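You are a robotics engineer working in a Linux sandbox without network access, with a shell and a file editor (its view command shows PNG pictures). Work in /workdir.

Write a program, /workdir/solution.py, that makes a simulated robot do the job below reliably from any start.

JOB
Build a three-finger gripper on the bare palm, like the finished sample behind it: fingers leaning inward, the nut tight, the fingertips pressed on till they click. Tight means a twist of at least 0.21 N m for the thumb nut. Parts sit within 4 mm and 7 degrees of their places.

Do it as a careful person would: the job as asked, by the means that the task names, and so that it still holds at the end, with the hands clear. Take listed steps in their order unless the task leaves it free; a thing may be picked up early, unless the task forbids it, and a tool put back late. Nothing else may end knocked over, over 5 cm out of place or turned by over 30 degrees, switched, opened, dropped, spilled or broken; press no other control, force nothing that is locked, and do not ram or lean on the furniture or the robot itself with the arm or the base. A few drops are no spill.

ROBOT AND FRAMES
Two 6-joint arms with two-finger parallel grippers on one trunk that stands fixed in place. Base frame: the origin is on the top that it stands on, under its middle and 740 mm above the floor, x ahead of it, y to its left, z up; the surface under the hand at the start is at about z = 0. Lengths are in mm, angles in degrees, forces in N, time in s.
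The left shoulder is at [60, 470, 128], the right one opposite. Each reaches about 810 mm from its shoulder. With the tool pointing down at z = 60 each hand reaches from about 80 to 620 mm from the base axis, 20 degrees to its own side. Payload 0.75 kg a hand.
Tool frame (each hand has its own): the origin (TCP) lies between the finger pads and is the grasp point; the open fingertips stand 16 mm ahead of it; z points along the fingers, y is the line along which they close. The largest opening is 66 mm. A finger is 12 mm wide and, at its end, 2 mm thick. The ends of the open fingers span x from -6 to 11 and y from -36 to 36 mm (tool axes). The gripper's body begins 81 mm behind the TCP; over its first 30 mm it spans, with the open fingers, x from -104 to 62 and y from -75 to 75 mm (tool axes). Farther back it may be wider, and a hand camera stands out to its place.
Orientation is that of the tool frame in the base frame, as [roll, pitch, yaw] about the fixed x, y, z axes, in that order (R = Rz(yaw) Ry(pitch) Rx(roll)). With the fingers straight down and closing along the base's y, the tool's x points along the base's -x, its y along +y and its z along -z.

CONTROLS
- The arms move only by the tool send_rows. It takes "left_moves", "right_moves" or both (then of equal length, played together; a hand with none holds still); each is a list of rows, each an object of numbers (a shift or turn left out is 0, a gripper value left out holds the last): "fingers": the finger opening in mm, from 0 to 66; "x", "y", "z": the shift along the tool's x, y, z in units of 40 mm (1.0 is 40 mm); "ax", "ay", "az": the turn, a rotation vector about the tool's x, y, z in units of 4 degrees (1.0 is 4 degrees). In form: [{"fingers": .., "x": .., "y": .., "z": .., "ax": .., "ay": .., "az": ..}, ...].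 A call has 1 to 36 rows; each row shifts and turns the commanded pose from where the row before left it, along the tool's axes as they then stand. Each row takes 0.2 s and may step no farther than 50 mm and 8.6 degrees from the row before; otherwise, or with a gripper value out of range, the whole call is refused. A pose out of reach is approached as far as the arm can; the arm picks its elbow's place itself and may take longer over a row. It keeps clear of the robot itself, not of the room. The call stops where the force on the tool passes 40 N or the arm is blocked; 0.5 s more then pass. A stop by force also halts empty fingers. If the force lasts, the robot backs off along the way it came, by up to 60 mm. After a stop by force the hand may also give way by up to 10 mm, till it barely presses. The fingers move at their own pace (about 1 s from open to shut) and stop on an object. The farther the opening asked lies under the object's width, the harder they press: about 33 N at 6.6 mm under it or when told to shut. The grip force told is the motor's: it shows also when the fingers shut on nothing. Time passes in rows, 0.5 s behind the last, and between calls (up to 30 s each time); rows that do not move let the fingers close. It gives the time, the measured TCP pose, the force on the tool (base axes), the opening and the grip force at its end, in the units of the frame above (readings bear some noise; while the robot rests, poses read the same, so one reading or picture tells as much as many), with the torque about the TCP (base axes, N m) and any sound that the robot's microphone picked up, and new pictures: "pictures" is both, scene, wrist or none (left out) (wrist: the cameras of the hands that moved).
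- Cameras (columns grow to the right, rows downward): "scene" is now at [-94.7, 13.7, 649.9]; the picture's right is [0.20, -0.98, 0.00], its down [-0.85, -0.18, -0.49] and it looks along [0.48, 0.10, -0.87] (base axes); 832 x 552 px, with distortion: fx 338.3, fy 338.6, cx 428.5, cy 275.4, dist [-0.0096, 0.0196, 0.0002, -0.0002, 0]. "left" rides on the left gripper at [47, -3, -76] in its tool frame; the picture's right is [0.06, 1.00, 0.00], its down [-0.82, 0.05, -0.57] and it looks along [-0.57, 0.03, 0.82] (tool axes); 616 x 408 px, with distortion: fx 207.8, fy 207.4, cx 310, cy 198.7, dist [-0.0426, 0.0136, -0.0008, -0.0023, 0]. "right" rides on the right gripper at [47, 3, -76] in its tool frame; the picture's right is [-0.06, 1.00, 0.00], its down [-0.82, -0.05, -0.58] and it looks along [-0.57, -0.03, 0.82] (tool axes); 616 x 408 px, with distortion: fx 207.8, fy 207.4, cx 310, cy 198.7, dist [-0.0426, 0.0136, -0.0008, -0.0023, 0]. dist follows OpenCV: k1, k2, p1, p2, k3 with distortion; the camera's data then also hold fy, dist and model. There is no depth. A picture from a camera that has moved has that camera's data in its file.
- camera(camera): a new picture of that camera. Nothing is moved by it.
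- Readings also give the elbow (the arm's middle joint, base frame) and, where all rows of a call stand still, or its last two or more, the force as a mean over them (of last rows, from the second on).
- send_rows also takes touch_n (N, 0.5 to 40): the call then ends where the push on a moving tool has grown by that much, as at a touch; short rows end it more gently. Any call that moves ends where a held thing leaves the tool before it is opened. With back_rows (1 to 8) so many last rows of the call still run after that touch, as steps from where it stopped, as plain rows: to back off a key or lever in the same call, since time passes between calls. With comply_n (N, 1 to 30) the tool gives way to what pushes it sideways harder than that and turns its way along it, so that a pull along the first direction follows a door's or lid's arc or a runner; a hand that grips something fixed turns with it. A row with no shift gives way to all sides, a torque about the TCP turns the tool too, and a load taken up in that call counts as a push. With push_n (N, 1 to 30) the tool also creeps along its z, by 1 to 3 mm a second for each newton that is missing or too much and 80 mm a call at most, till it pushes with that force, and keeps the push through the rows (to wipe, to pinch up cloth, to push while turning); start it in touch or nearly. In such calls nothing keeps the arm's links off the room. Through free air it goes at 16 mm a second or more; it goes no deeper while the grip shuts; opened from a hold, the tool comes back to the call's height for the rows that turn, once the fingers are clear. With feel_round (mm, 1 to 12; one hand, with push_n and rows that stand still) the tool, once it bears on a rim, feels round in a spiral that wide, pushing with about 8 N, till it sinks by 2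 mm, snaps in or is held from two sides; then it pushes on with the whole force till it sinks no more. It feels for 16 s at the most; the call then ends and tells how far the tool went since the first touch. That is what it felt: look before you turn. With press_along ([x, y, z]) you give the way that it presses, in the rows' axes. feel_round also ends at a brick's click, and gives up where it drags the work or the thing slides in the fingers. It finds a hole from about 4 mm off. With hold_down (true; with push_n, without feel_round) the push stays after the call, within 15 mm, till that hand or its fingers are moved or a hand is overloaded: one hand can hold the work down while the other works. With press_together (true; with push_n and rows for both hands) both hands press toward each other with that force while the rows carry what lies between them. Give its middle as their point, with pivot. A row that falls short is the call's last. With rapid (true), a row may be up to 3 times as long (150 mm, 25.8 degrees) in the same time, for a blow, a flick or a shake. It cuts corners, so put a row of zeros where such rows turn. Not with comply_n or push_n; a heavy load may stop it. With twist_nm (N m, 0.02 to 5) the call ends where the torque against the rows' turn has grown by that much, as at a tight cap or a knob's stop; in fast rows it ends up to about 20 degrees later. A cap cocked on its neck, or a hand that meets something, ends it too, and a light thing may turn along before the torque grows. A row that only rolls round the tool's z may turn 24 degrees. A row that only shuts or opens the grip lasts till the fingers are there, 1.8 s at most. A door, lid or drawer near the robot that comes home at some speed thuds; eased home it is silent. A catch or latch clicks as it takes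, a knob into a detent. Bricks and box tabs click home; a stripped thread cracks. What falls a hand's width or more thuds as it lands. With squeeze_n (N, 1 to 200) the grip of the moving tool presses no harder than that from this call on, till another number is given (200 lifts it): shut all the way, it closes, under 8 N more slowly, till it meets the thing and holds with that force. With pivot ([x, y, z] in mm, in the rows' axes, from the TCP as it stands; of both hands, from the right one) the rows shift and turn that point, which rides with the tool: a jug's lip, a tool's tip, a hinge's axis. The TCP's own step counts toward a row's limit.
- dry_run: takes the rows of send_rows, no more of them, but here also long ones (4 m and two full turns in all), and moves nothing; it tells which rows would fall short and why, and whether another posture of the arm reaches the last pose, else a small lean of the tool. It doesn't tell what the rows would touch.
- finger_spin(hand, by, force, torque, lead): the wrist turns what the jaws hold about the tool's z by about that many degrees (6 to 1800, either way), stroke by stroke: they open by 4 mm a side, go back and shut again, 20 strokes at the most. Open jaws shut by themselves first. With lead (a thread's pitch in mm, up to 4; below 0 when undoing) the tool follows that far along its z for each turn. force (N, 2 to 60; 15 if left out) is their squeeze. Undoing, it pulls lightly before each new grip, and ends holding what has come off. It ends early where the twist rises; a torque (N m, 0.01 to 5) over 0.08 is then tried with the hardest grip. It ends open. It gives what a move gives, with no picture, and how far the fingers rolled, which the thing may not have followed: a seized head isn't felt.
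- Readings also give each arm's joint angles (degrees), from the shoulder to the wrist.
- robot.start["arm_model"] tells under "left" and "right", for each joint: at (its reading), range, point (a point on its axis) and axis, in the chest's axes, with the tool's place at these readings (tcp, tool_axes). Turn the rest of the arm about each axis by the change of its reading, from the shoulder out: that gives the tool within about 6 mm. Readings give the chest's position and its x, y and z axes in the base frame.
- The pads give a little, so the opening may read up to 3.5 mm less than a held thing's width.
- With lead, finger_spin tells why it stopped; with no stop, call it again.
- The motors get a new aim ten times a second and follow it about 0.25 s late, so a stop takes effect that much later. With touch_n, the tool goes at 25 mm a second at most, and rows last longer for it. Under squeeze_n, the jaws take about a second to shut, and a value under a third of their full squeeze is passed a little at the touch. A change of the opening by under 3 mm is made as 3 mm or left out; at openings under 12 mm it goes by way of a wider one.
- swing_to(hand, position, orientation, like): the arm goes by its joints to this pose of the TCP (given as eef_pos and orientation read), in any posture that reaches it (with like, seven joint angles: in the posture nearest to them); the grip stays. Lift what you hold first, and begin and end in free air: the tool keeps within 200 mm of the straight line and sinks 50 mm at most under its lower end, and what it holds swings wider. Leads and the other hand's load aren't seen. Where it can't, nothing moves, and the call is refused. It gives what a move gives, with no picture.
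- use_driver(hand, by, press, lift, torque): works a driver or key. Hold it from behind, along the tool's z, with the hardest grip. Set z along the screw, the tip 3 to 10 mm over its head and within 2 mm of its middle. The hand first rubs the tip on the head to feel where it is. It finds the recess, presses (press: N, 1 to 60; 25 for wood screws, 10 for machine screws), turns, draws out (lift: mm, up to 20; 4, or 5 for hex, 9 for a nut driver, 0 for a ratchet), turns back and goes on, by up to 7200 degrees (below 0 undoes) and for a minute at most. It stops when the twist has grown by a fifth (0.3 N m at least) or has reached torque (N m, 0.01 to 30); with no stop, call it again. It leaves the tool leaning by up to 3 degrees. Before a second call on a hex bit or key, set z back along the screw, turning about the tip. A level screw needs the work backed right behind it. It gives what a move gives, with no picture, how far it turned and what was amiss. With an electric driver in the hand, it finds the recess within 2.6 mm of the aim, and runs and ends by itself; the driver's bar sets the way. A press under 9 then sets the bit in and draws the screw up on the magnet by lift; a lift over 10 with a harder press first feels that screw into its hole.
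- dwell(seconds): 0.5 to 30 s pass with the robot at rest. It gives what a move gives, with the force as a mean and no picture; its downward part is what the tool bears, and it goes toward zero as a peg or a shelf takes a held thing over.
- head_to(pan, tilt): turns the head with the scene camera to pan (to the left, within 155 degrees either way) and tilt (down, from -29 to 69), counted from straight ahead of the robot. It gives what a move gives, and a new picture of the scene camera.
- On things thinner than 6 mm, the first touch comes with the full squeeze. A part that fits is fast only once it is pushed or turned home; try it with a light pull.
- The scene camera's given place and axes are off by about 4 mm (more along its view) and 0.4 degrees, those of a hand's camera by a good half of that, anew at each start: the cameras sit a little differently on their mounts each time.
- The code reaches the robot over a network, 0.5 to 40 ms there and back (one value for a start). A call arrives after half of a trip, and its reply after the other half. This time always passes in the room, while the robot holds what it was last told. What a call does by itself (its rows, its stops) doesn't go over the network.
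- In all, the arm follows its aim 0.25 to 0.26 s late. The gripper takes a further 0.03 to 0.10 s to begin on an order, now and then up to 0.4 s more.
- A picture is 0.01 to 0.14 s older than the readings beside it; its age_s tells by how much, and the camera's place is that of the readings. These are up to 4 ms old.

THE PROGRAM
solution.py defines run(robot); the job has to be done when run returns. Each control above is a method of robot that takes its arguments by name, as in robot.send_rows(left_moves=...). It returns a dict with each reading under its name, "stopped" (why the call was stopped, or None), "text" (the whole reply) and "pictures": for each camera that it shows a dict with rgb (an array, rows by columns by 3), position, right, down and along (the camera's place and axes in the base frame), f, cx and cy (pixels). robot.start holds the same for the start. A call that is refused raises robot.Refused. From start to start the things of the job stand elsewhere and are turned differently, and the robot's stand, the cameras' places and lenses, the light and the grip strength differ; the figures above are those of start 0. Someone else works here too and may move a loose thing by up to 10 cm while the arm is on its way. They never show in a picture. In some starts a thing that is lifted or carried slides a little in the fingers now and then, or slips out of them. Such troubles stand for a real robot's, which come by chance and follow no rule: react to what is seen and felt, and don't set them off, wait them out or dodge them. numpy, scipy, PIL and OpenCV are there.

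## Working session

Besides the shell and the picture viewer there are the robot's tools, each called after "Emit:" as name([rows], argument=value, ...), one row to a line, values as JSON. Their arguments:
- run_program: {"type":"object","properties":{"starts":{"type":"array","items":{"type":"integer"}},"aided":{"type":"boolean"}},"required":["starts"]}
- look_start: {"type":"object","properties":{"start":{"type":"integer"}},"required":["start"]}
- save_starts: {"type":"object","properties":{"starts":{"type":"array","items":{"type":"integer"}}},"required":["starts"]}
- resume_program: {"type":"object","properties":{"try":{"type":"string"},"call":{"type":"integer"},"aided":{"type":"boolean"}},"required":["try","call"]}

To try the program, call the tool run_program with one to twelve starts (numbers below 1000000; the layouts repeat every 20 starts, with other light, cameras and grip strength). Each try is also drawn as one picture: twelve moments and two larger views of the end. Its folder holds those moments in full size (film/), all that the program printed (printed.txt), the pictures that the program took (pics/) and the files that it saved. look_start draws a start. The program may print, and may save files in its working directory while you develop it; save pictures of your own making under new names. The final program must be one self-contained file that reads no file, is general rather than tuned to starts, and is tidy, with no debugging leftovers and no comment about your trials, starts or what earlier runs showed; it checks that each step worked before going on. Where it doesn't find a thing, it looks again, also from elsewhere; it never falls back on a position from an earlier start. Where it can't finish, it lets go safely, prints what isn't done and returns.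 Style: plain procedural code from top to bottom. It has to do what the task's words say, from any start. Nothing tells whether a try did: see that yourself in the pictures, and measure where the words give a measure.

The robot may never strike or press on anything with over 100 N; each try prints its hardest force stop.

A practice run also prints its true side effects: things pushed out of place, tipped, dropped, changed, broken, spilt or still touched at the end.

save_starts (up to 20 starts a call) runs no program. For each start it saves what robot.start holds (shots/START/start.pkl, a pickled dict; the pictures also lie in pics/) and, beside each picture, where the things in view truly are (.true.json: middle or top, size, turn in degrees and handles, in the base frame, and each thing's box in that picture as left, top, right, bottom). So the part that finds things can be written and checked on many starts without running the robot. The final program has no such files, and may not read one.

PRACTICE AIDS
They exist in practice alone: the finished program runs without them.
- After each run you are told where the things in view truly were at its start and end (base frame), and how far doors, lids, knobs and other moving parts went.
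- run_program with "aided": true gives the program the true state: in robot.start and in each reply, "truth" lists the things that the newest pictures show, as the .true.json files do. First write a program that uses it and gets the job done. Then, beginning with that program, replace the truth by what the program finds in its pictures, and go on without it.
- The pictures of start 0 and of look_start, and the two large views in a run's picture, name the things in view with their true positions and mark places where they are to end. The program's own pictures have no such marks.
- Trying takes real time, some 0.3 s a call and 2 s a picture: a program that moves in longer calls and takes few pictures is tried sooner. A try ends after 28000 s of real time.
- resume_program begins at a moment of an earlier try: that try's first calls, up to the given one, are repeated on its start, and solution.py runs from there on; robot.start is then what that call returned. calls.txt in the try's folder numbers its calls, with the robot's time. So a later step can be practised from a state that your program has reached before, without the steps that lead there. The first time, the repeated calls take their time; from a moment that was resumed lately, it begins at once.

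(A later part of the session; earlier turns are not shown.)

View /tmp/m.png

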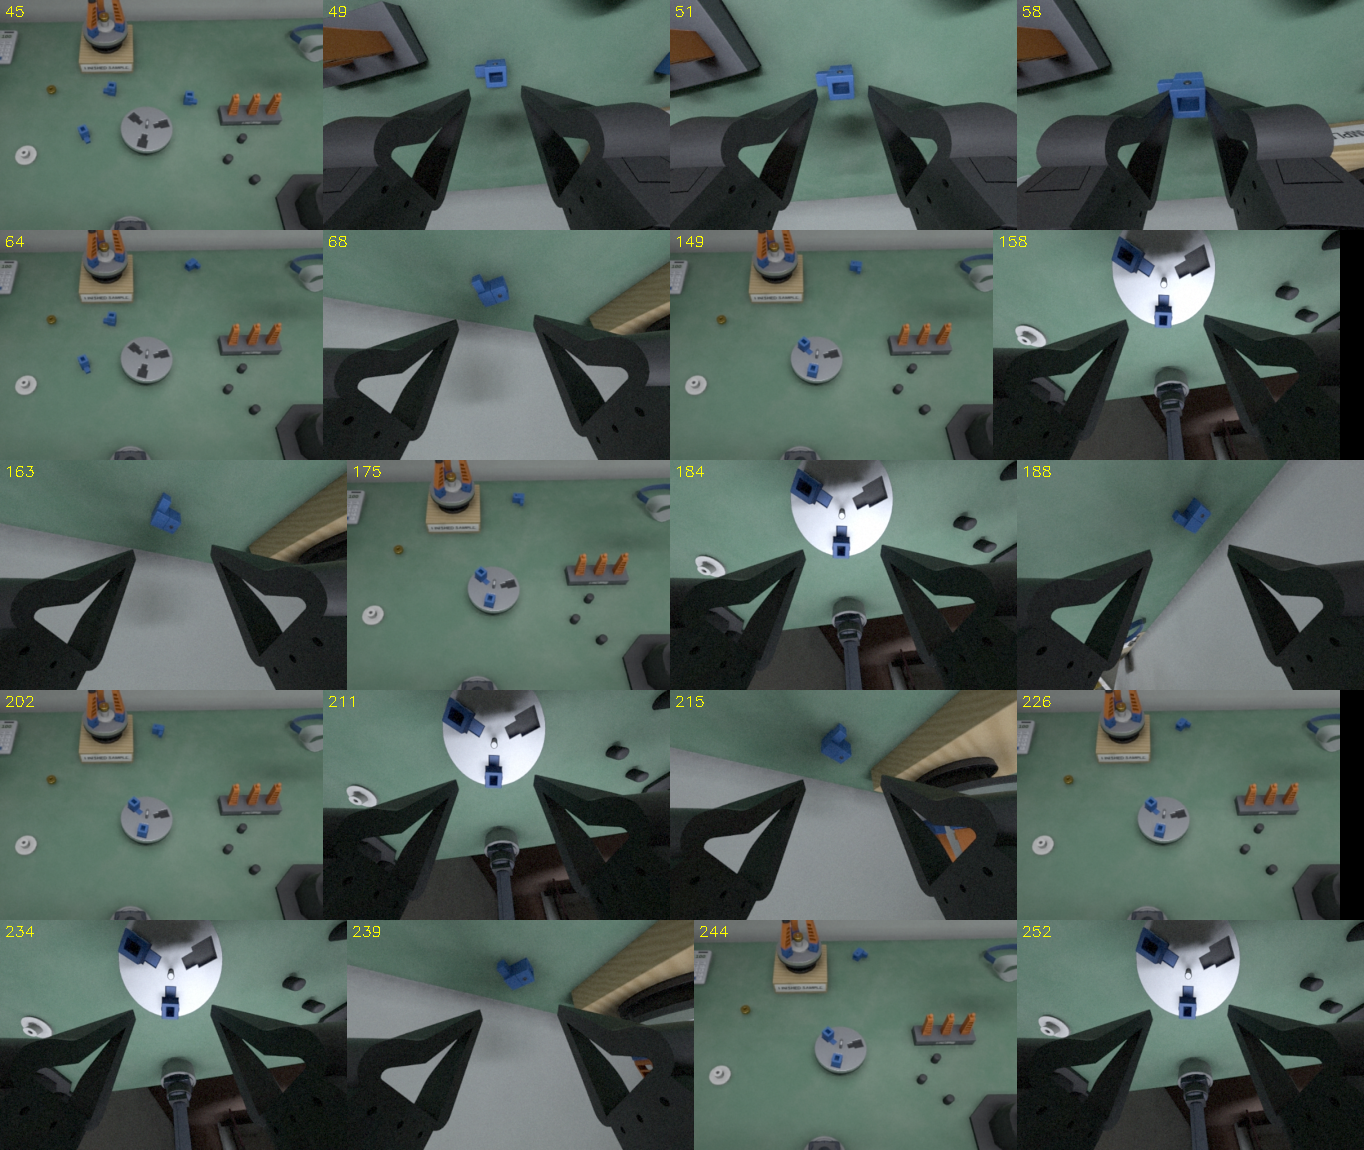

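```bash
cd /workdir && cat src/c_arm.py src/f_paths.py
```

```text
# ---------------------------------------------------------------- arms

# Width of the band in which a joint's friction holds it against its motor, shoulder to wrist.
STICKY = np.array([0.3, 2.0, 0.7, 0.1, 0.3, 0.4])
# A joint that trails its command by more than this is held back, and the rest of the lag is given up.
MOST_LAG = 5.0
DOWN = turn("y", 180)


def make_arm(robot, side):
    start = robot.start
    model = start["arm_model"][side]
    points = np.array(model["point"], float)
    shoulder, elbow, wrist = points[1], points[3], points[5]
    arm = Record(robot=robot, side=side, bias=np.zeros(6), slack=np.zeros(6), clicked=False,
                 held=None, grip=None, grasp=None, mishaps=0, failed=[],
                 shoulder=np.array(start["chest position"]) + shoulder @ np.array(start["chest axes"]),
                 lengths=(norm(elbow - shoulder), norm(wrist - elbow), norm(model["tcp"] - wrist)))
    take_readings(arm, start)
    arm.aim = arm.read
    real = [0, 1, 3, 4, 5, 6]
    zero = (arm.q - np.array(model["at"])[real]) * [0, 1, 1, 0, 1, 0]
    arm.low, arm.high = np.array(model["range"], float)[real].T + zero
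    arm.low[[2, 4]] = 12, 12
    arm.mount = arm.nominal_mount = inv(arm.read) @ camera_pose(start["pictures"][side])
    return arm


def links(arm, q):
    """Elbow, wrist and tool pose at the joint angles q."""
    elbow = shift(*arm.shoulder) @ turn("z", q[0]) @ turn("y", q[1]) @ shift(z=arm.lengths[0])
    wrist = elbow @ turn("y", q[2]) @ shift(z=arm.lengths[1])
    tool = wrist @ turn("z", q[3]) @ turn("y", q[4]) @ turn("z", q[5]) @ shift(z=arm.lengths[2])
    return elbow[:3, 3], wrist[:3, 3], tool


def joints(arm, tool):
    """Joint angles, elbow up, for a tool pose; the elbow is straight where that is too far off."""
    upper, fore, hand = arm.lengths
    reach = tool[:3, 3] - hand * tool[:3, 2] - arm.shoulder
    bend = np.arccos(np.clip((reach @ reach - upper ** 2 - fore ** 2) / (2 * upper * fore), -1, 1))
    lean = np.arctan2(norm(reach[:2]), reach[2]) - np.arctan2(fore * np.sin(bend), upper + fore * np.cos(bend))
    rest = (turn("z", heading(reach)) @ turn("y", np.degrees(lean + bend))).T @ tool
    pitch = np.arccos(np.clip(rest[2, 2], -1, 1))
    return np.r_[heading(reach), np.degrees([lean, bend]), heading(rest[:2, 2]), np.degrees(pitch),
                 heading((-rest[2, 0], rest[2, 1]))]


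def room_in_joints(arm, tool):
    """How far the nearest joint is from its end at that tool pose."""
    q = joints(arm, tool)
    return min((q - arm.low).min(), (arm.high - q).min())


def tool_pose(arm):
    """Where the tool truly is: the readings, corrected by the joints' calibration."""
    return links(arm, arm.q + arm.bias)[2]


def take_readings(arm, reply):
    arm.read = shift(*reply[arm.side + "_eef_pos"])
    arm.read[:3, :3] = Rotation.from_euler("xyz", reply[arm.side + "_orientation"], degrees=True).as_matrix()
    arm.q = joints(arm, arm.read)
    arm.opening = reply[arm.side + "_opening"]
    arm.force = np.array(reply[arm.side + "_contact_force"])
    arm.twist = -np.array(reply[arm.side + "_moment"]) @ arm.read[:3, 2]
    arm.clicked = arm.clicked or any(sound in str(reply.get("heard")) for sound in ("snap", "click"))


def fell_short(reply):
    return "out of reach" in reply["text"]


def play(arm, rows, aim=None, **options):
    """Plays rows that take the command to the aim. Where they stop or fall short, the robot sets the command back."""
    reply = arm.robot.send_rows(**{arm.side + "_moves": rows}, **options)
    take_readings(arm, reply)
    arm.aim = arm.aim if aim is None else aim
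    if reply["stopped"] or fell_short(reply):
        in_place = not reply["stopped"] and "short by 0.0 mm" in reply["text"]
        arm.aim, arm.slack = shift(*(arm.aim - arm.read)[:3, 3] * in_place) @ arm.read, np.zeros(6)
    if reply["stopped"]:
        raise Trouble(f"the {arm.side} arm {reply['stopped']}")
    return reply


def row_between(start, end):
    step = to_step(inv(start) @ end) / [40, 40, 40, 4, 4, 4]
    return {name: value for name, value in zip(("x", "y", "z", "ax", "ay", "az"), step.tolist()) if abs(value) > 1e-9}


def send(arm, aims):
    """Commands the tool through these poses, one a row."""
    for first in range(0, len(aims), 36):
        before, aimed, path = arm.q, joints(arm, arm.aim), [arm.aim, *aims[first:first + 36]]
        if fell_short(play(arm, [row_between(a, b) for a, b in zip(path, path[1:])], path[-1])):
            raise Trouble(f"the {arm.side} arm falls short of its aim")
        arm.slack = np.clip(arm.slack + joints(arm, arm.aim) - aimed - (arm.q - before), -STICKY / 2, STICKY / 2)


def move_joints(arm, goals, pace=30.0):
    """Moves through these true joint angles, taking up the friction where a joint turns back: at speed, in its own row."""
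    aimed, slack, aims = joints(arm, arm.aim), arm.slack, []
    q = aimed + arm.bias - np.clip(aimed - arm.q, -MOST_LAG, MOST_LAG)
    for goal in goals:
        change = goal - q
        wanted = slack + (np.sign(change) * STICKY / 2 - slack) * np.clip(abs(change) / (0.05 + 0.06 * STICKY), 0, 1) ** 2
        aimed = aimed + wanted - slack
        path = [links(arm, aimed + change * t)[2] for t in np.linspace(0, 1, 9)]
        steps = abs(np.array([to_step(inv(a) @ b) for a, b in zip(path, path[1:])]))
        count = int(8 * max(norm(steps[:, :3], axis=1).max() / pace, norm(steps[:, 3:], axis=1).max() / 5.4)) + 1
        aims += [links(arm, aimed + change * i / count)[2] for i in range(0 if pace > 15 else 1, count + 1)]
        aimed, q, slack = aimed + change, goal, wanted
    send(arm, aims)


def move_straight(arm, goal, pace=15.0):
    now = tool_pose(arm)
    step = to_step(inv(now) @ goal)
    count = int(norm(step[:3]) / 25) + 1
    move_joints(arm, [joints(arm, now @ from_step(step * (i + 1) / count)) for i in range(count)], pace)


def joint_rates(arm, point):
    """How a point of the tool (given in its frame) shifts and the tool turns, per degree of each joint."""
    now, rates = tool_pose(arm), []
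    for step in 0.01 * np.eye(6):
        then = links(arm, arm.q + arm.bias + step)[2]
        rates.append(np.r_[place(then, point) - place(now, point), to_step(then @ inv(now))[3:]] * 100)
    return np.array(rates).T


def miss_of(arm, goal, point):
    now = tool_pose(arm)
    return np.r_[place(goal, point) - place(now, point), to_step(goal @ inv(now))[3:]]


def nudge(arm, goal, point):
    """A small move toward the goal, as exact as can be for the point's level place.

    A joint that turns back stops at an uncertain angle, so it does that only where the others can't make up for it.
    """
    weights = np.array([4, 4, 1.2, 2, 2, 2.5])
    rates, miss = joint_rates(arm, point) * weights[:, None], miss_of(arm, goal, point) * weights
    best = None
    for back in itertools.product((False, True), repeat=3):
        free = np.r_[back, True, True, True]
        low, high = np.where(free | (arm.slack < 0), -np.inf, 0), np.where(free | (arm.slack >= 0), np.inf, 0)
        solution = lsq_linear(rates, miss, (low, high), "bvls")
        cost = 2 * solution.cost + np.dot(back, (3, 14, 10))
        if best is None or cost < best.cost:
            best = Record(cost=cost, change=solution.x)
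    move_joints(arm, [arm.q + arm.bias + best.change], 8)


def settle(arm, goal, point=(0, 0, 0), across=1.0, along=2.0, tries=5):
    """Brings the tool to the goal, its point to within the given level and upright distances."""
    if norm(miss_of(arm, goal, point)) > 14:
        move_straight(arm, goal)
    for _ in range(tries):
        miss = miss_of(arm, goal, point)
        if norm(miss[:2]) < across and abs(miss[2]) < along and norm(miss[3:]) < 1.5 + across / 2:
            break
        nudge(arm, goal, point)


def set_jaws(arm, opening):
    play(arm, [{"fingers": float(min(opening, 66))}])


def shift_command(arm, change):
    """Changes what the joints are told while their friction, or the work, keeps them where they are."""
    aimed, count = joints(arm, arm.aim), int(abs(change).sum() / 3) + 1
    send(arm, [links(arm, aimed + change * (i + 1) / count)[2] for i in range(count)])
    arm.slack = np.zeros(6)


def sag_of(arm):
    """By how much the command leads the joints to bear the weight, while the hand touches nothing."""
    return joints(arm, arm.aim) - arm.q - arm.slack


def ease_off(arm, sag):
    shift_command(arm, arm.q + sag - joints(arm, arm.aim))


def roll(arm, degrees):
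    """Turns the wrist's last joint alone, and rests for a steady reading."""
    count = int(abs(degrees) / 23) + 1
    send(arm, [arm.aim @ turn("z", degrees * min(1, (number + 1) / count)) for number in range(count + 2)])


def camera_pose(picture):
    pose = shift(*picture["position"])
    pose[:3, :3] = Rotation.from_matrix(np.c_[picture["right"], picture["down"], picture["along"]]).as_matrix()
    return pose


# ---------------------------------------------------------------- keeping clear

def jaws_at(tool, opening):
    return [(jaw, tool @ shift(y=side * opening / 2)) for side, jaw in JAWS.items()]


def cloud_of(bodies):
    return np.vstack([place(pose, shape.skin) for shape, pose in bodies])


def gap(bodies, cloud):
    """The least distance from these bodies to the points, as far as it is under 40 mm."""
    least = 40.0
    for shape, pose in bodies:
        near = place(inv(pose), cloud[norm(cloud - place(pose, shape.middle), axis=1) < shape.radius + least])
        for faces in shape.planes if len(near) else ():
            least = min(least, (near @ faces[:, :3].T + faces[:, 3]).max(1).min())
    return least


def lowest(bodies):
    return min(place(pose, shape.corners)[:, 2].min() for shape, pose in bodies)


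def room_at_base(arm, q):
    """The robot keeps the jaws, taken as wide open and by its own readings, out of a drum round the arm's base."""
    points = cloud_of(jaws_at(links(arm, q - arm.bias)[2], 66))
    return np.maximum(norm(points[:, :2] - arm.shoulder[:2], axis=1) - 118, points[:, 2] - 95).min()


def clearance(arm, q, opening, cloud, load=()):
    """How near the arm comes to the table, its base or the points. The load is bodies in the tool's frame."""
    elbow, wrist, tool = links(arm, q)
    bodies = [(HAND, tool)] + jaws_at(tool, opening) + moved(load, tool)
    forearm = wrist - elbow
    high = cloud[cloud[:, 2] > min(elbow[2], wrist[2]) - 90]
    along = np.clip((high - elbow) @ forearm / (forearm @ forearm), 0, 1)
    beside = norm(high - elbow - along[:, None] * forearm, axis=1).min(initial=100) - 42
    return min(gap(bodies, cloud), lowest(bodies), beside, room_at_base(arm, q))


def held_parts(cell):
    return [arm.held for arm in cell.arms.values() if arm.held]


def all_but(cell, things):
    """The bodies on the table besides these."""
    return bodies_of(without(cell.things, things + held_parts(cell)))


def raised(arm, q, height):
    """Joint angles that hold the tool that much higher: straight above if the arm reaches there."""
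    tool = shift(z=height) @ links(arm, q)[2]
    if room_in_joints(arm, tool) > 5:
        return joints(arm, tool)
    return q + [0, -height / 8, 0, 0, np.clip(height / 8, 0, max(0, arm.high[4] - 6 - q[4])) * (abs(q[3]) < 30), 0]


def travel(cell, arm, goal, unseen=()):
    """Takes the tool to the goal by the lowest way that is clear of the known things and of the unseen bodies."""
    other = cell.arms["left" if arm.side == "right" else "right"]
    cloud = cloud_of(all_but(cell, []) + [*unseen, (HAND, tool_pose(other))] + jaws_at(tool_pose(other), other.opening))
    load = [(arm.held.shape, arm.grip)] if arm.held else []
    start, end, first = arm.q + arm.bias, joints(arm, goal), tool_pose(arm)[:3, 3]
    room_at_start, room_at_end = (clearance(arm, q, arm.opening, cloud, load) - 3 for q in (start, end))

    def margin(way):
        """By how much the way falls short of the room that it should have; infinitely where it nearly touches."""
        least = 0.0
        for a, b in zip([start] + way, way):
            for t in np.linspace(0, 1, int(norm((b - a) * [8, 9, 6, 4, 4, 2]) / 18) + 2):
                q = a + t * (b - a)
                room, spot = clearance(arm, q, arm.opening, cloud, load), links(arm, q)[2][:3, 3]
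                if room < min(room_at_start + norm(spot - first) / 15, room_at_end + norm(spot - goal[:3, 3]) / 15, 4):
                    return -np.inf
                least = min(least, room - min(room_at_start + 1.5 * norm(q - start), room_at_end + 1.5 * norm(q - end), 25))
        return least

    drawn_in = [np.r_[q[0], -5, 95, 0, 85, q[5]] for q in (start, end)]
    ways = [[end]] + [[raised(arm, start, up), raised(arm, end, down), end]
                      for up, down in ((30, 30), (70, 30), (30, 70), (70, 70), (130, 70), (70, 130), (130, 130), (200, 200))]
    ways += [[raised(arm, start, up), *drawn_in, raised(arm, end, up), end] for up in (40, 120)]
    margins = []
    for way in ways:
        margins.append(margin(way))
        if margins[-1] > -2:
            break
    if max(margins) == -np.inf:
        raise Trouble(f"the {arm.side} arm has no clear way")
    move_joints(arm, ways[int(np.argmax(margins))])


def park(cell, arm):
    """Takes the arm out of the scene camera's view of the table and out of the other arm's way.

    It hardly sags there, so if it seems to, the count of its command has gone wrong and is begun anew.
    """
    goal = shift(300, arm.shoulder[1], 280) @ DOWN
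    if norm(miss_of(arm, goal, np.zeros(3))) > 40:
        travel(cell, arm, goal)
        if abs(sag_of(arm)).max() > 3:
            arm.aim = links(arm, arm.q + arm.slack)[2]


def clear_for(cell, arm):
    for other in without(cell.arms.values(), [arm]):
        park(cell, other)
```

```bash
cd /workdir && cat dev/t_plan.py dev/lib.py dev/core.sh dev/x_trace.py dev/x_drop.py; cat src/a_base.py
```

```text
from lib import *
def offline_cell(s):
    st=pickle.load(open(f'../shots/{s}/start.pkl','rb'));robot=Record(start=st)
    cell=Record(robot=robot,arms={x:make_arm(robot,x) for x in('left','right')},scene_error=np.eye(4))
    for a in cell.arms.values(): a.q=joints(a,shift(300,a.shoulder[1],280)@DOWN)
    cell.things=[make_thing('mast',np.eye(4))]+[make_thing('base',shift(60,y,0)) for y in (470,-470)]
    v=view_of(f'../shots/{s}/pics/000_scene.png')
    for f in search(v,'stand',cell.things,1): t=make_thing('stand',f.pose); cell.things+=[t,make_thing('sample',t.pose,t)]
    for t in json.load(open(f'../shots/{s}/pics/000_scene.true.json'))['things']:
        if t['name'] in KIND:
            k,p=true_pose(t)
            if t['tilt']>45: p=search(v,'finger',cell.things+[make_thing('finger',true_pose(x)[1]) for x in json.load(open(f'../shots/{s}/pics/000_scene.true.json'))['things'] if x['name']=='gripper finger' and x['tilt']<45],1)[0].pose
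            cell.things.append(make_thing(k,p))
    for f in of_kind(cell,'finger'):
        if f.pose[2,2]>.9: f.on=of_kind(cell,'holder')[0]
        else: f.pose=shift(*(np.array([318,-156])-place(f.pose,(-3.5,0,49))[:2]))@f.pose
    cell.palm=of_kind(cell,'palm')[0]
    return cell
if __name__=='__main__':
  print({k:len(g) for k,g in GRASPS.items()})
  for s in map(int,sys.argv[1:]):
    cell=offline_cell(s);out=[];t0=time.time()
    for kind in('knuckle','plate','nut','finger','tip'):
        n=0
        while open_seats(cell,kind) and loose(cell,kind) and n<8:
            n+=1
            try:c=plan(cell,[t for t in loose(cell,kind) if kind=='finger' and not t.on] or loose(cell,kind),open_seats(cell,kind))
            except Trouble as e: out.append('!!'+str(e));break
            hop=any(c.thing is f for f in mounted(cell,kind))
            c.thing.pose=c.end;c.thing.on=c.seat.host if c.seat else None
            out.append('%s%s%d%s:%.0f'%(kind[0],c.side[0].upper(),c.grasp.pitch,('^' if hop else '') if c.seat else '~',c.cost))
    print(s,'%.0fs'%(time.time()-t0),' '.join(out),flush=True)
import json,glob,pickle,sys,time
from core import *
import mont
np.set_printoptions(suppress=True,precision=2,linewidth=200)
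def picture(f):
    c=json.load(open(f[:-4]+'.json')); c['rgb']=cv2.imread(f)[...,::-1].copy(); return c
def view_of(f,hand=()):
    c=picture(f); return make_view(c,camera_pose(c),hand)
KIND={'gripper palm':'palm','clamp plate':'plate','knuckle':'knuckle','gripper finger':'finger','thumb nut':'nut','rubber fingertip':'tip','finger holder':'holder'}
def true_pose(t):
    k=KIND[t['name']];P=shift(*t['centre'])@turn('z',t['yaw'])
    m={'palm':(0,0,48),'plate':(0,0,11),'knuckle':(-8,0,19),'finger':(-3.5,0,49),'nut':(0,0,7.5),'tip':(0,0,13.5),'holder':(0,0,12)}[k]
    P=P@shift(*-np.array(m,float))
    if k=='palm':P=P@turn('z',90)
    return k,P
def draw(view,groups,others=(),scale=4,pad=12,gamma=0.75,box=None):
    U=[project(view,visible_edges(view,b,others)[:,:3]) for b in groups]
    A=np.vstack(U+[project(view,place(b[0][1],b[0][0].corners)) for b in groups])
    x0,y0=np.clip(A.min(0)-pad,0,view.size-20).astype(int);x1,y1=np.clip(A.max(0)+pad,20,view.size).astype(int)
    if box is not None:x0,y0,x1,y1=box
    if scale>50: scale=scale/max(x1-x0,y1-y0)
    im=(255*(view.rgb[y0:y1,x0:x1,::-1]/255.)**gamma).astype(np.uint8)
    im=cv2.resize(im,None,fx=scale,fy=scale,interpolation=cv2.INTER_CUBIC)
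    for u,col in zip(U,itertools.cycle([(0,0,255),(0,255,255),(255,0,255),(255,255,0)])):
        for p in u: cv2.circle(im,tuple(np.round(((p-[x0,y0]+0.5)*scale-0.5)*8).astype(int)),6 if scale<2.5 else 8,col,-1,cv2.LINE_AA,3)
    return im
def load_state(f):
    st=pickle.load(open(f,'rb'))
    cell = Record(robot=None, scene_error=st["scene_error"], **st["extra"])
    cell.things = [make_thing(k, p) for k, p, _ in st["things"]]
    for t, (_, _, on) in zip(cell.things, st["things"]): t.on = None if on is None else cell.things[on]
    cell.arms = {s: Record(robot=None, **a) for s, a in st["arms"].items()}
    for a in cell.arms.values(): a.held = None if a.held is None else cell.things[a.held]
    cell.palm = of_kind(cell, "palm")[0]
    return cell
def rundir(s): return '/workdir/runs/'+s.replace('_','_start')+'/'
def state_at(run,n):
    fs=sorted([f for f in glob.glob(rundir(run)+'state*.pkl') if int(f.split('state')[-1][:-4])<=n],key=lambda f:int(f.split('state')[-1][:-4]))
    st=pickle.load(open(fs[-1],'rb')); cell=load_state(fs[-1])
    for t,f in zip(cell.things,st['fast']): t.fast=f
    for a in cell.arms.values(): a.failed=getattr(a,"failed",[])
    cell.refuted={k:[x for x in v if np.ndim(x)==1] for k,v in cell.refuted.items()}
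    for k,v in {}.items():
        if not hasattr(cell,k): setattr(cell,k,v)
    return cell
def wrist_at(run,n,opening,close=True):
    """the cell (last checkpoint) and the hand's view at tracer call n"""
    cell=state_at(run,n); s=[s for s in pickle.load(open(rundir(run)+'sends.pkl','rb')) if s['n']<=n][-1]
    arm=cell.arms[s['side']]; eye=(links(arm,s['q1'])[2]@arm.nominal_mount)[:3,3]
    fs=[f for f in glob.glob(rundir(run)+'pics/*_%s.json'%arm.side) if n<=int(f.split('/')[-1][:3])<n*1.25+20]
    f=min(fs,key=lambda f:norm(json.load(open(f))['position']-eye)); c=picture(f[:-5]+'.png')
    arm.read=camera_pose(c)@inv(arm.nominal_mount); arm.q=joints(arm,arm.read); arm.opening=opening
    v=make_view(c,tool_pose(arm)@arm.mount,jaws_at(tool_pose(arm),opening))
    if close: v.colours['white']=v.colours['grey']
    return cell,arm,v
def sheet(ims,H=300,W=1400):
    ims=[cv2.resize(i,(int(i.shape[1]*H/i.shape[0]),H),interpolation=cv2.INTER_AREA) for i in ims]; rows=[[]]
    for i in ims:
        if sum(j.shape[1] for j in rows[-1])+i.shape[1]>W: rows.append([])
        rows[-1].append(i)
    W=max(sum(j.shape[1] for j in r) for r in rows)
    cv2.imwrite('/tmp/m.png',np.vstack([np.pad(np.hstack(r),((0,0),(0,W-sum(j.shape[1] for j in r)),(0,0))) for r in rows]))
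def label(im,s): cv2.putText(im,s,(4,16),0,0.5,(255,255,255),1); return im
def scene_at(run,n):
    cell=state_at(run,n); d=rundir(run)
    ns=[int(l.split()[0]) for l in open(d+'out.txt') if ' survey ' in l]
    fs=[f for f in sorted(glob.glob(d+'pics/*_scene.json')) if '000_' not in f and abs(json.load(open(f))['right'][0])<0.05]
    c=picture(fs[max(i for i,m in enumerate(ns) if m<=n)][:-5]+'.png')
    return cell,make_view(c,cell.scene_error@camera_pose(c))
def desc(kind,P): return '%s at %s z-axis %s'%(kind,place(P,SHAPES[kind].middle).round(),P[:3,2].round(2))
#!/bin/bash
cat /workdir/src/[a-y]_*.py > /workdir/dev/core.py


# ================= development tracer (not part of the final program)
import pickle, time, os, sys
np.set_printoptions(suppress=True, precision=2, linewidth=220)
_T = Record(out=None, n=0, depth=0, cell=None, pics=0, last=None, truth=[], keys=0, t0=time.time())
def log(*a):
    if _T.out is None: _T.out = open("out.txt", "w")
    print("%3d" % _T.n + " " * _T.depth, *[round(float(x), 2) if isinstance(x, (float, np.floating)) else x for x in a], file=_T.out, flush=True)
class Spy:
    def __init__(self, robot): self._r = robot; self.start = robot.start; self.Refused = robot.Refused
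    def __getattr__(self, name):
        f = getattr(self._r, name)
        def call(**k):
            _T.n += 1
            if _T.n > 1250 or time.time() - _T.t0 > 2500: log("WATCHDOG"); raise SystemExit("watchdog")
            r = f(**k); _T.last = r
            if r.get("pictures"): print(_T.n, file=open("picmap.txt", "a"))
            if r.get("pictures") and r.get("truth"): _T.truth = r["truth"]["things"] if isinstance(r["truth"], dict) else r["truth"]
            if "heard" in r["text"] and not _T.keys: _T.keys = 1; log("keys", [(a, b) for a, b in r.items() if "heard" in a or "sound" in a])
            notes = [l for l in r["text"].split("\n") if l and not any(l.startswith(p) for p in ("left_", "right_", "clock", "chest", "head pan", "truth")) and "picture" not in l.lower()[:12]]
            notes = [l for l in notes if any(w in l.lower() for w in ("click", "thud", "crack", "sound", "heard", "stop", "slip", "left the", "felt", "roll", "twist", "short"))]
            notes = [l for l in notes if "stops so far" not in l]
            if notes: log("   >>", name, {a: b for a, b in k.items() if "moves" not in a}, " | ".join(notes)[:500])
            return r
        return call
_KIND = {'gripper palm': 'palm', 'clamp plate': 'plate', 'knuckle': 'knuckle', 'gripper finger': 'finger', 'thumb nut': 'nut', 'rubber fingertip': 'tip', 'finger holder': 'holder'}
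_MID = {'palm': (0, 0, 48), 'plate': (0, 0, 11), 'knuckle': (-8, 0, 19), 'finger': (-3.5, 0, 49), 'nut': (0, 0, 7.5), 'tip': (0, 0, 13.5), 'holder': (0, 0, 12)}
def true_of(thing):
    m = place(thing.pose, _MID[thing.kind])
    c = [t for t in _T.truth if _KIND.get(t["name"]) == thing.kind]
    return min(c, key=lambda t: norm(np.array(t["centre"]) - m)) if c else None
def err_of(thing):
    t = true_of(thing)
    return place(thing.pose, _MID[thing.kind]) - t["centre"] if t else np.full(3, np.nan)
def _snap(view, groups, others, name):
    U = [project(view, visible_edges(view, b, others)[:, :3]) for b in groups]
    A = np.vstack(U + [project(view, place(b[0][1], b[0][0].corners)) for b in groups])
    x0, y0 = np.clip(A.min(0) - 20, 0, view.size - 40).astype(int); x1, y1 = np.clip(A.max(0) + 20, 40, view.size).astype(int)
    x1, y1 = max(x1, x0 + 40), max(y1, y0 + 40)
    s = 480 / max(x1 - x0, y1 - y0)
    im = cv2.resize((255 * (view.rgb[y0:y1, x0:x1, ::-1] / 255.) ** 0.75).astype(np.uint8), None, fx=s, fy=s, interpolation=cv2.INTER_CUBIC)
    for u, col in zip(U, itertools.cycle([(0, 0, 255), (0, 255, 255)])):
        for p in u: cv2.circle(im, tuple(np.round(((p - [x0, y0] + 0.5) * s - 0.5) * 8).astype(int)), 7, col, -1, cv2.LINE_AA, 3)
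    cv2.putText(im, "%d %s" % (_T.n, name), (4, 16), 0, 0.5, (255, 255, 255), 1)
    _T.pics += 1
    cv2.imwrite("f%03d_%03d_%s.jpg" % (_T.n, _T.pics, name), im)
def _wrap(name, after=None, before=None, quiet=False):
    f = globals()[name]
    def g(*a, **k):
        pre = before(*a, **k) if before else None
        if not quiet: _T.depth += 1
        try:
            r = f(*a, **k)
        except Trouble as e:
            if not getattr(e, "seen", 0): log("TROUBLE in", name, ":", e); e.seen = 1
            raise
        finally:
            if not quiet: _T.depth -= 1
        if after: after(r, pre, *a, **k)
        return r
    globals()[name] = g
def _state(cell):
    arms = {s: {k: v for k, v in vars(a).items() if k not in ("robot", "held", "grasp")} for s, a in cell.arms.items()}
    idx = lambda t: next((i for i, o in enumerate(cell.things) if o is t), None)
    for s, a in cell.arms.items():
        arms[s]["held"] = idx(a.held); arms[s]["grasp"] = a.grasp
    return dict(n=_T.n, arms=arms, things=[(t.kind, t.pose, idx(t.on)) for t in cell.things], fast=[t.fast for t in cell.things], scene_error=cell.scene_error,
                extra={k: v for k, v in vars(cell).items() if k not in ("robot", "arms", "things", "palm", "scene_error")})
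def checkpoint(cell): pickle.dump(_state(cell), open("state%03d.pkl" % _T.n, "wb"))
def restore(robot, st):
    cell = Record(robot=robot, scene_error=st["scene_error"], **st["extra"]); _T.n = st["n"]
    cell.things = [make_thing(k, p) for k, p, _ in st["things"]]
    for t, (_, _, on) in zip(cell.things, st["things"]): t.on = None if on is None else cell.things[on]
    cell.arms = {s: Record(robot=robot, **a) for s, a in st["arms"].items()}
    for a in cell.arms.values(): a.held = None if a.held is None else cell.things[a.held]
    for t, f in zip(cell.things, st["fast"]): t.fast = f
    cell.palm = of_kind(cell, "palm")[0]; _T.cell = cell
    return cell
def _tr(r, pre, cell, view, thing, doubt, reach, yaws=(0,)):
    if view.size[0] > 700 and r.share > 0.5: return
    log("track", thing.kind, "share %.2f amt %.0f cover %.2f" % (r.share, r.amount, r.cover), np.r_[(r.pose - thing.pose)[:3, 3], to_step(r.change)[3:]])
    g = with_load(cell, thing); _snap(view, [moved(bodies_of(g), r.change)], all_but(cell, g), thing.kind)
_wrap("track", _tr, quiet=True)
def _sg(r, pre, arm, view):
    v = Record(**{**vars(view), "hand": view.hand[:2]}); b = [(arm.held.shape, arm.held.pose)]
    f = fit_edges(v, b, [], arm.held.pose, [1e-3] * 6, reaches=(1.5,))
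    log("grip", "share %.2f amt %.0f" % (f.share, f.amount), "change", to_step(arm.grip @ inv(pre))[[0, 2, 4]], "vs plan", to_step(arm.grip @ arm.grasp.pose), "open", arm.opening); _snap(v, [b], [], "grip")
_wrap("see_grip", _sg, lambda arm, view: arm.grip, quiet=True)
def _sb(r, pre, cell, carry, *a):
    if _T.truth:
        R = tool_pose(carry.arm)[:3, :3].T
        log("relerr", carry.seat.kind, R @ (err_of(carry.arm.held) - err_of(carry.seat.host)), "host", R @ err_of(carry.seat.host))
_wrap("see_both", _sb, quiet=True)
_wrap("see_nut", lambda r, pre, cell, arm, nut: log("nut height", r, "palm", cell.palm.pose[:2, 3], heading(cell.palm.pose[:2, 0]), true_of(nut) and true_of(nut)["centre"]), quiet=True)
_wrap("roll", lambda r, pre, arm, d: log("roll", round(d), "twist", "%.3f" % arm.twist, "q6", arm.q[5], "open", arm.opening, "F", arm.force, "off", (tool_pose(arm) - over_stud(_T.cell, arm, 0))[:3, 3]), quiet=True)
_wrap("calibrate_mount", lambda r, pre, arm, view: log("mount", *r), quiet=True)
_wrap("make_cell", lambda r, pre, robot: setattr(_T, "cell", r), quiet=True)
_wrap("stroke", lambda r, pre, cell, arm, h, tw: log("STROKE", h, "TIGHT" if is_tight(tw) else ""))
def _nd(r, pre, arm, goal, point): sys._getframe(2).f_code.co_name == "lower" or log("nudge", pre, "->", miss_of(arm, goal, point), "F", arm.force)
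_wrap("nudge", _nd, lambda arm, goal, point: miss_of(arm, goal, point)[:3], quiet=True)
_wrap("solve_biases", lambda r, pre, cell, *a: log("misfit", r, np.r_[cell.arms["left"].bias, cell.arms["right"].bias]), quiet=True)
for _gs in GRASPS.values():
    for _g in _gs: _g.pitch = round(angle_between(_g.pose[:3, 2], -UP) * (-1 if _g.pose[0, 2] > 0 else 1))
def _pl(r, pre, cell, things, seats):
    if r.cost == np.inf: return log("TROUBLE in plan : nothing")
    log("plan", r.thing.kind, r.side, "pitch", r.grasp.pitch, "w", r.grasp.width, "cost", r.cost, "from", r.start[:3, 3], "to", r.end[:3, 3], "seat" if r.seat else "RELAY", "tilt %.0f>%.0f" % (angle_between(r.start[:3, 2], UP), angle_between(r.end[:3, 2], UP)), "%.1fs" % (time.process_time() - pre), "real %.0fs" % (time.time() - _T.t0))
_wrap("plan", _pl, lambda cell, *a: (checkpoint(cell), time.process_time())[1])
def _sv(r, pre, cell): log("survey", "; ".join("%s%s %.0f %.0f %.0f/%.0f" % (t.kind, "*" if t.on else "", *t.pose[:2, 3], heading(t.pose[:2, 0]), angle_between(t.pose[:3, 2], UP)) for t in cell.things[3:]))
_wrap("survey", _sv)
def _fs(r, pre, cell, view, thing, seat):
    log("seatfit", thing.kind, "share %.2f cover %.2f" % (r.share, r.cover), r.off, r.sits); _snap(view, [[(thing.shape, r.pose)]], all_but(cell, [thing]), "seat")
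_wrap("fit_seat", _fs, quiet=True)
def _cs(r, pre, cell, arm, thing, seat): log("SEATED", thing.kind, true_of(thing) and (true_of(thing)["centre"], true_of(thing)["tilt"]))
_wrap("check_seated", _cs)
_wrap("lower", lambda r, pre, carry, h: log("lower", round(h, 1), "at", offset_from_seat(carry), "rot", miss_of(carry.arm, over_seat(carry, 0), np.zeros(3))[3:], "F", carry.arm.force), quiet=True)
for _n in ("pick", "mount", "put_down", "calibrate", "line_up", "let_go", "tighten", "press_home", "back_off", "inspect", "look_around", "examine", "shove"):
    if _n in globals(): _wrap(_n, before=(lambda n: lambda *a, **k: log(n))(_n))
_wrap("travel", quiet=True)
def _fl(r, pre, cell, arm, thing):
    v = _T.view; f = fit_edges(v, bodies_of([thing]), all_but(cell, [thing]), thing.pose, [1e-3] * 6, reaches=(1.5,))
    log("first", thing.kind, "share %.2f" % f.share, middle_of(thing).round(), "tilt %.0f" % angle_between(thing.pose[:3, 2], UP))
    if not thing.on and thing.pose[2, 2] < 0.95 or pre[2, 2] < 0.95: _snap(v, [bodies_of([thing])], all_but(cell, [thing]), "first")
_wrap("first_look", _fl, lambda cell, arm, thing: thing.pose, quiet=True)
_wrap("wrist_view", lambda r, pre, *a, **k: setattr(_T, "view", r), quiet=True)
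_wrap("approach", lambda r, pre, *a: r or log("TROUBLE in approach : replan"))
_SENDS = []
def _sd(r, pre, arm, aims, **o):
    _SENDS.append(dict(n=_T.n, side=arm.side, q0=pre[0], a0=pre[1], aims=[joints(arm, a) for a in aims], q1=arm.q, F=arm.force, held=arm.held and arm.held.kind, o=o))
_wrap("send", _sd, lambda arm, aims, **o: (arm.q, joints(arm, arm.aim)), quiet=True)
_run = run
def run(robot):
    try: _run(Spy(robot))
    finally: pickle.dump(_SENDS, open("sends.pkl", "wb")); log("END real %.0fs" % (time.time() - _T.t0), "clock", _T.last and _T.last.get("clock"))
def _tt(cell, seat): return [(t["name"][-6:], t["centre"], t["tilt"]) for t in _T.truth if t["centre"][2] > 100 and norm(np.array(t["centre"][:2]) - seat_pose(seat)[:2, 3]) < 25]
_wrap("leave_tip", lambda r, pre, cell, carry, push: log("LEFT TIP fast", carry.thing.fast, "push", push, "click", carry.arm.clicked, _tt(cell, carry.seat)))
_wrap("push_tip", lambda r, pre, carry, rim: log("pushed", *r, "rim", rim), quiet=True)
_wrap("seize", lambda r, pre, arm, thing, grasp: thing.kind == "tip" and log("seized", arm.side, "pitch", grasp.pitch, "y", tool_pose(arm)[:3, 1], "was", thing.squeezed, "open", arm.opening), quiet=True)


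# ================= development only: lets parts fall on purpose to try the recovery
_D = Record(rng=None, count=0, kinds=[])
_move_joints = move_joints
def move_joints(arm, goals, pace=30.0):
    caller = sys._getframe(1).f_code.co_name
    if _D.rng is None:
        _D.rng = np.random.default_rng(int(abs(arm.robot.start["pictures"]["scene"]["position"][0]) * 1000) + int(arm.robot.start["pictures"]["scene"]["rgb"].sum()) % 1000)
    if caller == "travel" and arm.held and _D.count < 4 and arm.held.kind not in _D.kinds and _D.rng.random() < DROP_P[arm.held.kind]:
        _D.count += 1; _D.kinds.append(arm.held.kind)
        way = [arm.q + arm.bias] + list(goals)
        length = np.r_[0, np.cumsum([norm(place(links(arm, b)[2], (0, 0, 0)) - place(links(arm, a)[2], (0, 0, 0))) for a, b in zip(way, way[1:])])]
        at = _D.rng.random() * length[-1]; i = np.searchsorted(length, at) - 1
        _move_joints(arm, way[1:i + 1] + [way[i] + (way[i + 1] - way[i]) * (at - length[i]) / (length[i + 1] - length[i])], pace)
        log("TROUBLE in TEST : drop", arm.held.kind, tool_pose(arm)[:3, 3].round())
        set_jaws(arm, arm.grasp.width + 10); set_jaws(arm, 0)
        e = Trouble("test drop of the " + arm.held.kind); e.seen = 1
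        raise e
    return _move_joints(arm, goals, pace)
DROP_P = dict(knuckle=0.25, plate=0.3, nut=0.5, finger=0.4, tip=0.5)
"""Builds the three-finger gripper on the bare palm: knuckles, clamp plate, nut, fingers, tips.

Lengths are in mm, angles in degrees, forces in N. A pose is a 4 x 4 matrix, in the base frame
unless its name says otherwise. A part's frame has its origin at the middle of its foot, z up and,
once it is mounted, x pointing away from the palm's stud.
"""
import contextlib
import itertools
from types import SimpleNamespace as Record

import cv2
import numpy as np
from numpy.linalg import inv, norm
from scipy.optimize import least_squares, lsq_linear
from scipy.spatial import ConvexHull
from scipy.spatial.transform import Rotation


class Trouble(Exception):
    """A step did not work; the message says what was seen or felt."""


# ---------------------------------------------------------------- poses

UP = np.array([0.0, 0.0, 1.0])


def shift(x=0.0, y=0.0, z=0.0):
    pose = np.eye(4)
    pose[:3, 3] = x, y, z
    return pose


def turn(axis, degrees):
    i, j = {"x": (1, 2), "y": (2, 0), "z": (0, 1)}[axis]
    pose = np.eye(4)
    pose[i, i] = pose[j, j] = np.cos(np.radians(degrees))
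    pose[j, i] = np.sin(np.radians(degrees))
    pose[i, j] = -pose[j, i]
    return pose


def from_step(step):
    """The pose given by a shift and a rotation vector."""
    pose = shift(*step[:3])
    pose[:3, :3] = cv2.Rodrigues(np.radians(np.asarray(step[3:], float)))[0]
    return pose


def to_step(pose):
    return np.r_[pose[:3, 3], Rotation.from_matrix(pose[:3, :3]).as_rotvec(degrees=True)]


def place(pose, points):
    return np.asarray(points, float) @ pose[:3, :3].T + pose[:3, 3]


def angle_between(a, b):
    return np.degrees(np.arccos(np.clip(np.dot(a, b) / (norm(a) * norm(b)), -1, 1)))


def heading(vector):
    return np.degrees(np.arctan2(vector[1], vector[0]))


def levelled(pose):
    """The nearest pose that stands upright on the table."""
    return shift(*pose[:2, 3]) @ turn("z", heading(pose[:2, 0]))
```

```bash
cd /workdir && cat src/e_search.py | sed -n 1,400p | grep -n "^def \|^[A-Z_]* =" ; grep -n "def make_thing" -A22 src/*.py | cut -d- -f3- | head -40; grep -n "def alike" -A12 src/*.py | cut -d- -f3-; grep -n "def viewpoint" -A28 src/*.py | cut -d- -f3-; ls shots
```

```text
5:ORDER = ("knuckle", "plate", "nut", "finger", "tip")
6:WANTED = {"stand": 1, "palm": 1, "plate": 1, "knuckle": 3, "nut": 1, "holder": 1, "finger": 3, "tip": 3}
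8:GIRTH = {"stand": 35, "palm": 62, "plate": 26, "knuckle": 13, "nut": 13, "holder": 24, "finger": 10, "tip": 9}
9:FILL = {"stand": 0.35, "palm": 0.8, "plate": 0.85, "knuckle": 0.72, "nut": 0.72, "holder": 0.75, "finger": 0.7, "tip": 0.5}
10:SLOTS = [shift(x, 0, 6) for x in (-55, 0, 55)]
12:TOPS = {"holder": 24.0, "palm": PALM_TOP}
15:def make_thing(kind, pose, on=None, views=()):
24:def bodies_of(things):
28:def without(things, some):
32:def middle_of(thing):
36:def on_table(thing):
42:def has_fallen(thing):
46:def leanings(kind):
53:def poses_behind(view, pixel, shape, rests, level):
64:def seeds(view, kind, things, level=0.0):
86:def is_over(top, point, margin):
90:def alike(kind, pose):
95:def at_rest(kind, pose):
102:def fit_alike(view, kind, pose, others, askew):
111:def strangeness(view, body, things):
117:def fit_blob(view, pixel, kind, things, top=None, askew=False):
138:def times_refuted(refuted, pose, shape):
142:def search(view, kind, things, count, tops=(), refuted=()):
170:def fingers_in(view, holder, things):
src/e_search.py:15:def make_thing(kind, pose, on=None, views=()):
    """A thing in the cell: on the table or on the thing that carries it, and fast once screwed or pressed home.

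    Its views are those that have shown it since it last moved; squeezed is the line along which a tip was last held.
    """
    return Record(kind=kind, shape=SHAPES[kind], pose=pose, on=on, views=list(views), fast=False, examined=False,
                  squeezed=UP)


def bodies_of(things):
    return [(thing.shape, thing.pose) for thing in things]


def without(things, some):
    return [thing for thing in things if not any(thing is other for other in some)]


def middle_of(thing):
    return place(thing.pose, thing.shape.middle)


def on_table(thing):
    """Whether the thing rests on the table alone, and neither leans nor lies on something."""
src/e_search.py:90:def alike(kind, pose):
    """The poses in which the thing would look and lie the same."""
    return [pose @ turn("z", yaw) for yaw in range(0, 360, SHAPES[kind].period or 15)]


def at_rest(kind, pose):
    """The nearest pose in which the thing rests on the table."""
    shape = SHAPES[kind]
    pose, rest = max(itertools.product(alike(kind, pose), shape.rests), key=lambda pair: pair[0][2, :3] @ pair[1][2, :3])
    return shift(*place(pose, shape.middle)[:2]) @ turn("z", heading((pose @ inv(rest))[:2, 0])) @ rest


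def fit_alike(view, kind, pose, others, askew):
src/g_look.py:164:def viewpoint(cell, arm, spot, outward, sideways, roll, unseen=()):
    """A pose from which the hand's camera sees the spot and its surroundings, leaning and rolled about as asked, or None."""
    cloud = cloud_of([*all_but(cell, []), *unseen])
    for lean in range(outward, 61, 8):
        for distance in (105, 140, 180, 220):
            pose = (shift(*spot) @ turn("z", heading(spot - arm.shoulder)) @ turn("y", -lean) @ turn("x", sideways)
                    @ turn("z", roll) @ DOWN @ shift(-25, 0, -distance))
            if room_in_joints(arm, pose) > 12 and clearance(arm, joints(arm, pose), 66, cloud) > 35:
                return pose
    return None


def solve_biases(cell, sights, seen_from_scene):
    """Sets the joints' offsets and the palm's pose that agree best with all its sights. Returns the worst misfit."""
    def misfits(values):
        palm = seen_from_scene @ shift(*values[12:14]) @ turn("z", values[14])
        biases = dict(zip(cell.arms, (values[:6], values[6:12])))
        each = [to_step(inv(palm) @ links(arm, q + biases[arm.side])[2] @ arm.mount @ seen) for arm, q, seen in sights]
        return np.r_[(np.array(each) / [0.7, 0.7, 0.7, 0.25, 0.25, 0.25]).ravel(), values[:12] / 2.5, values[12:] / [7, 7, 3]]

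    solution = least_squares(misfits, np.zeros(15))
    for arm, bias in zip(cell.arms.values(), (solution.x[:6], solution.x[6:12])):
        arm.bias = bias
    cell.palm.pose = seen_from_scene @ shift(*solution.x[12:14]) @ turn("z", solution.x[14])
    return abs(solution.fun[:-15]).max()


def sight_palm(cell, view):
    """The palm's pose in the frame of a camera whose own place is known only roughly."""
0
1
10
11
12
13
14
15
16
17
18
19
2
3
4
5
6
7
8
9
```

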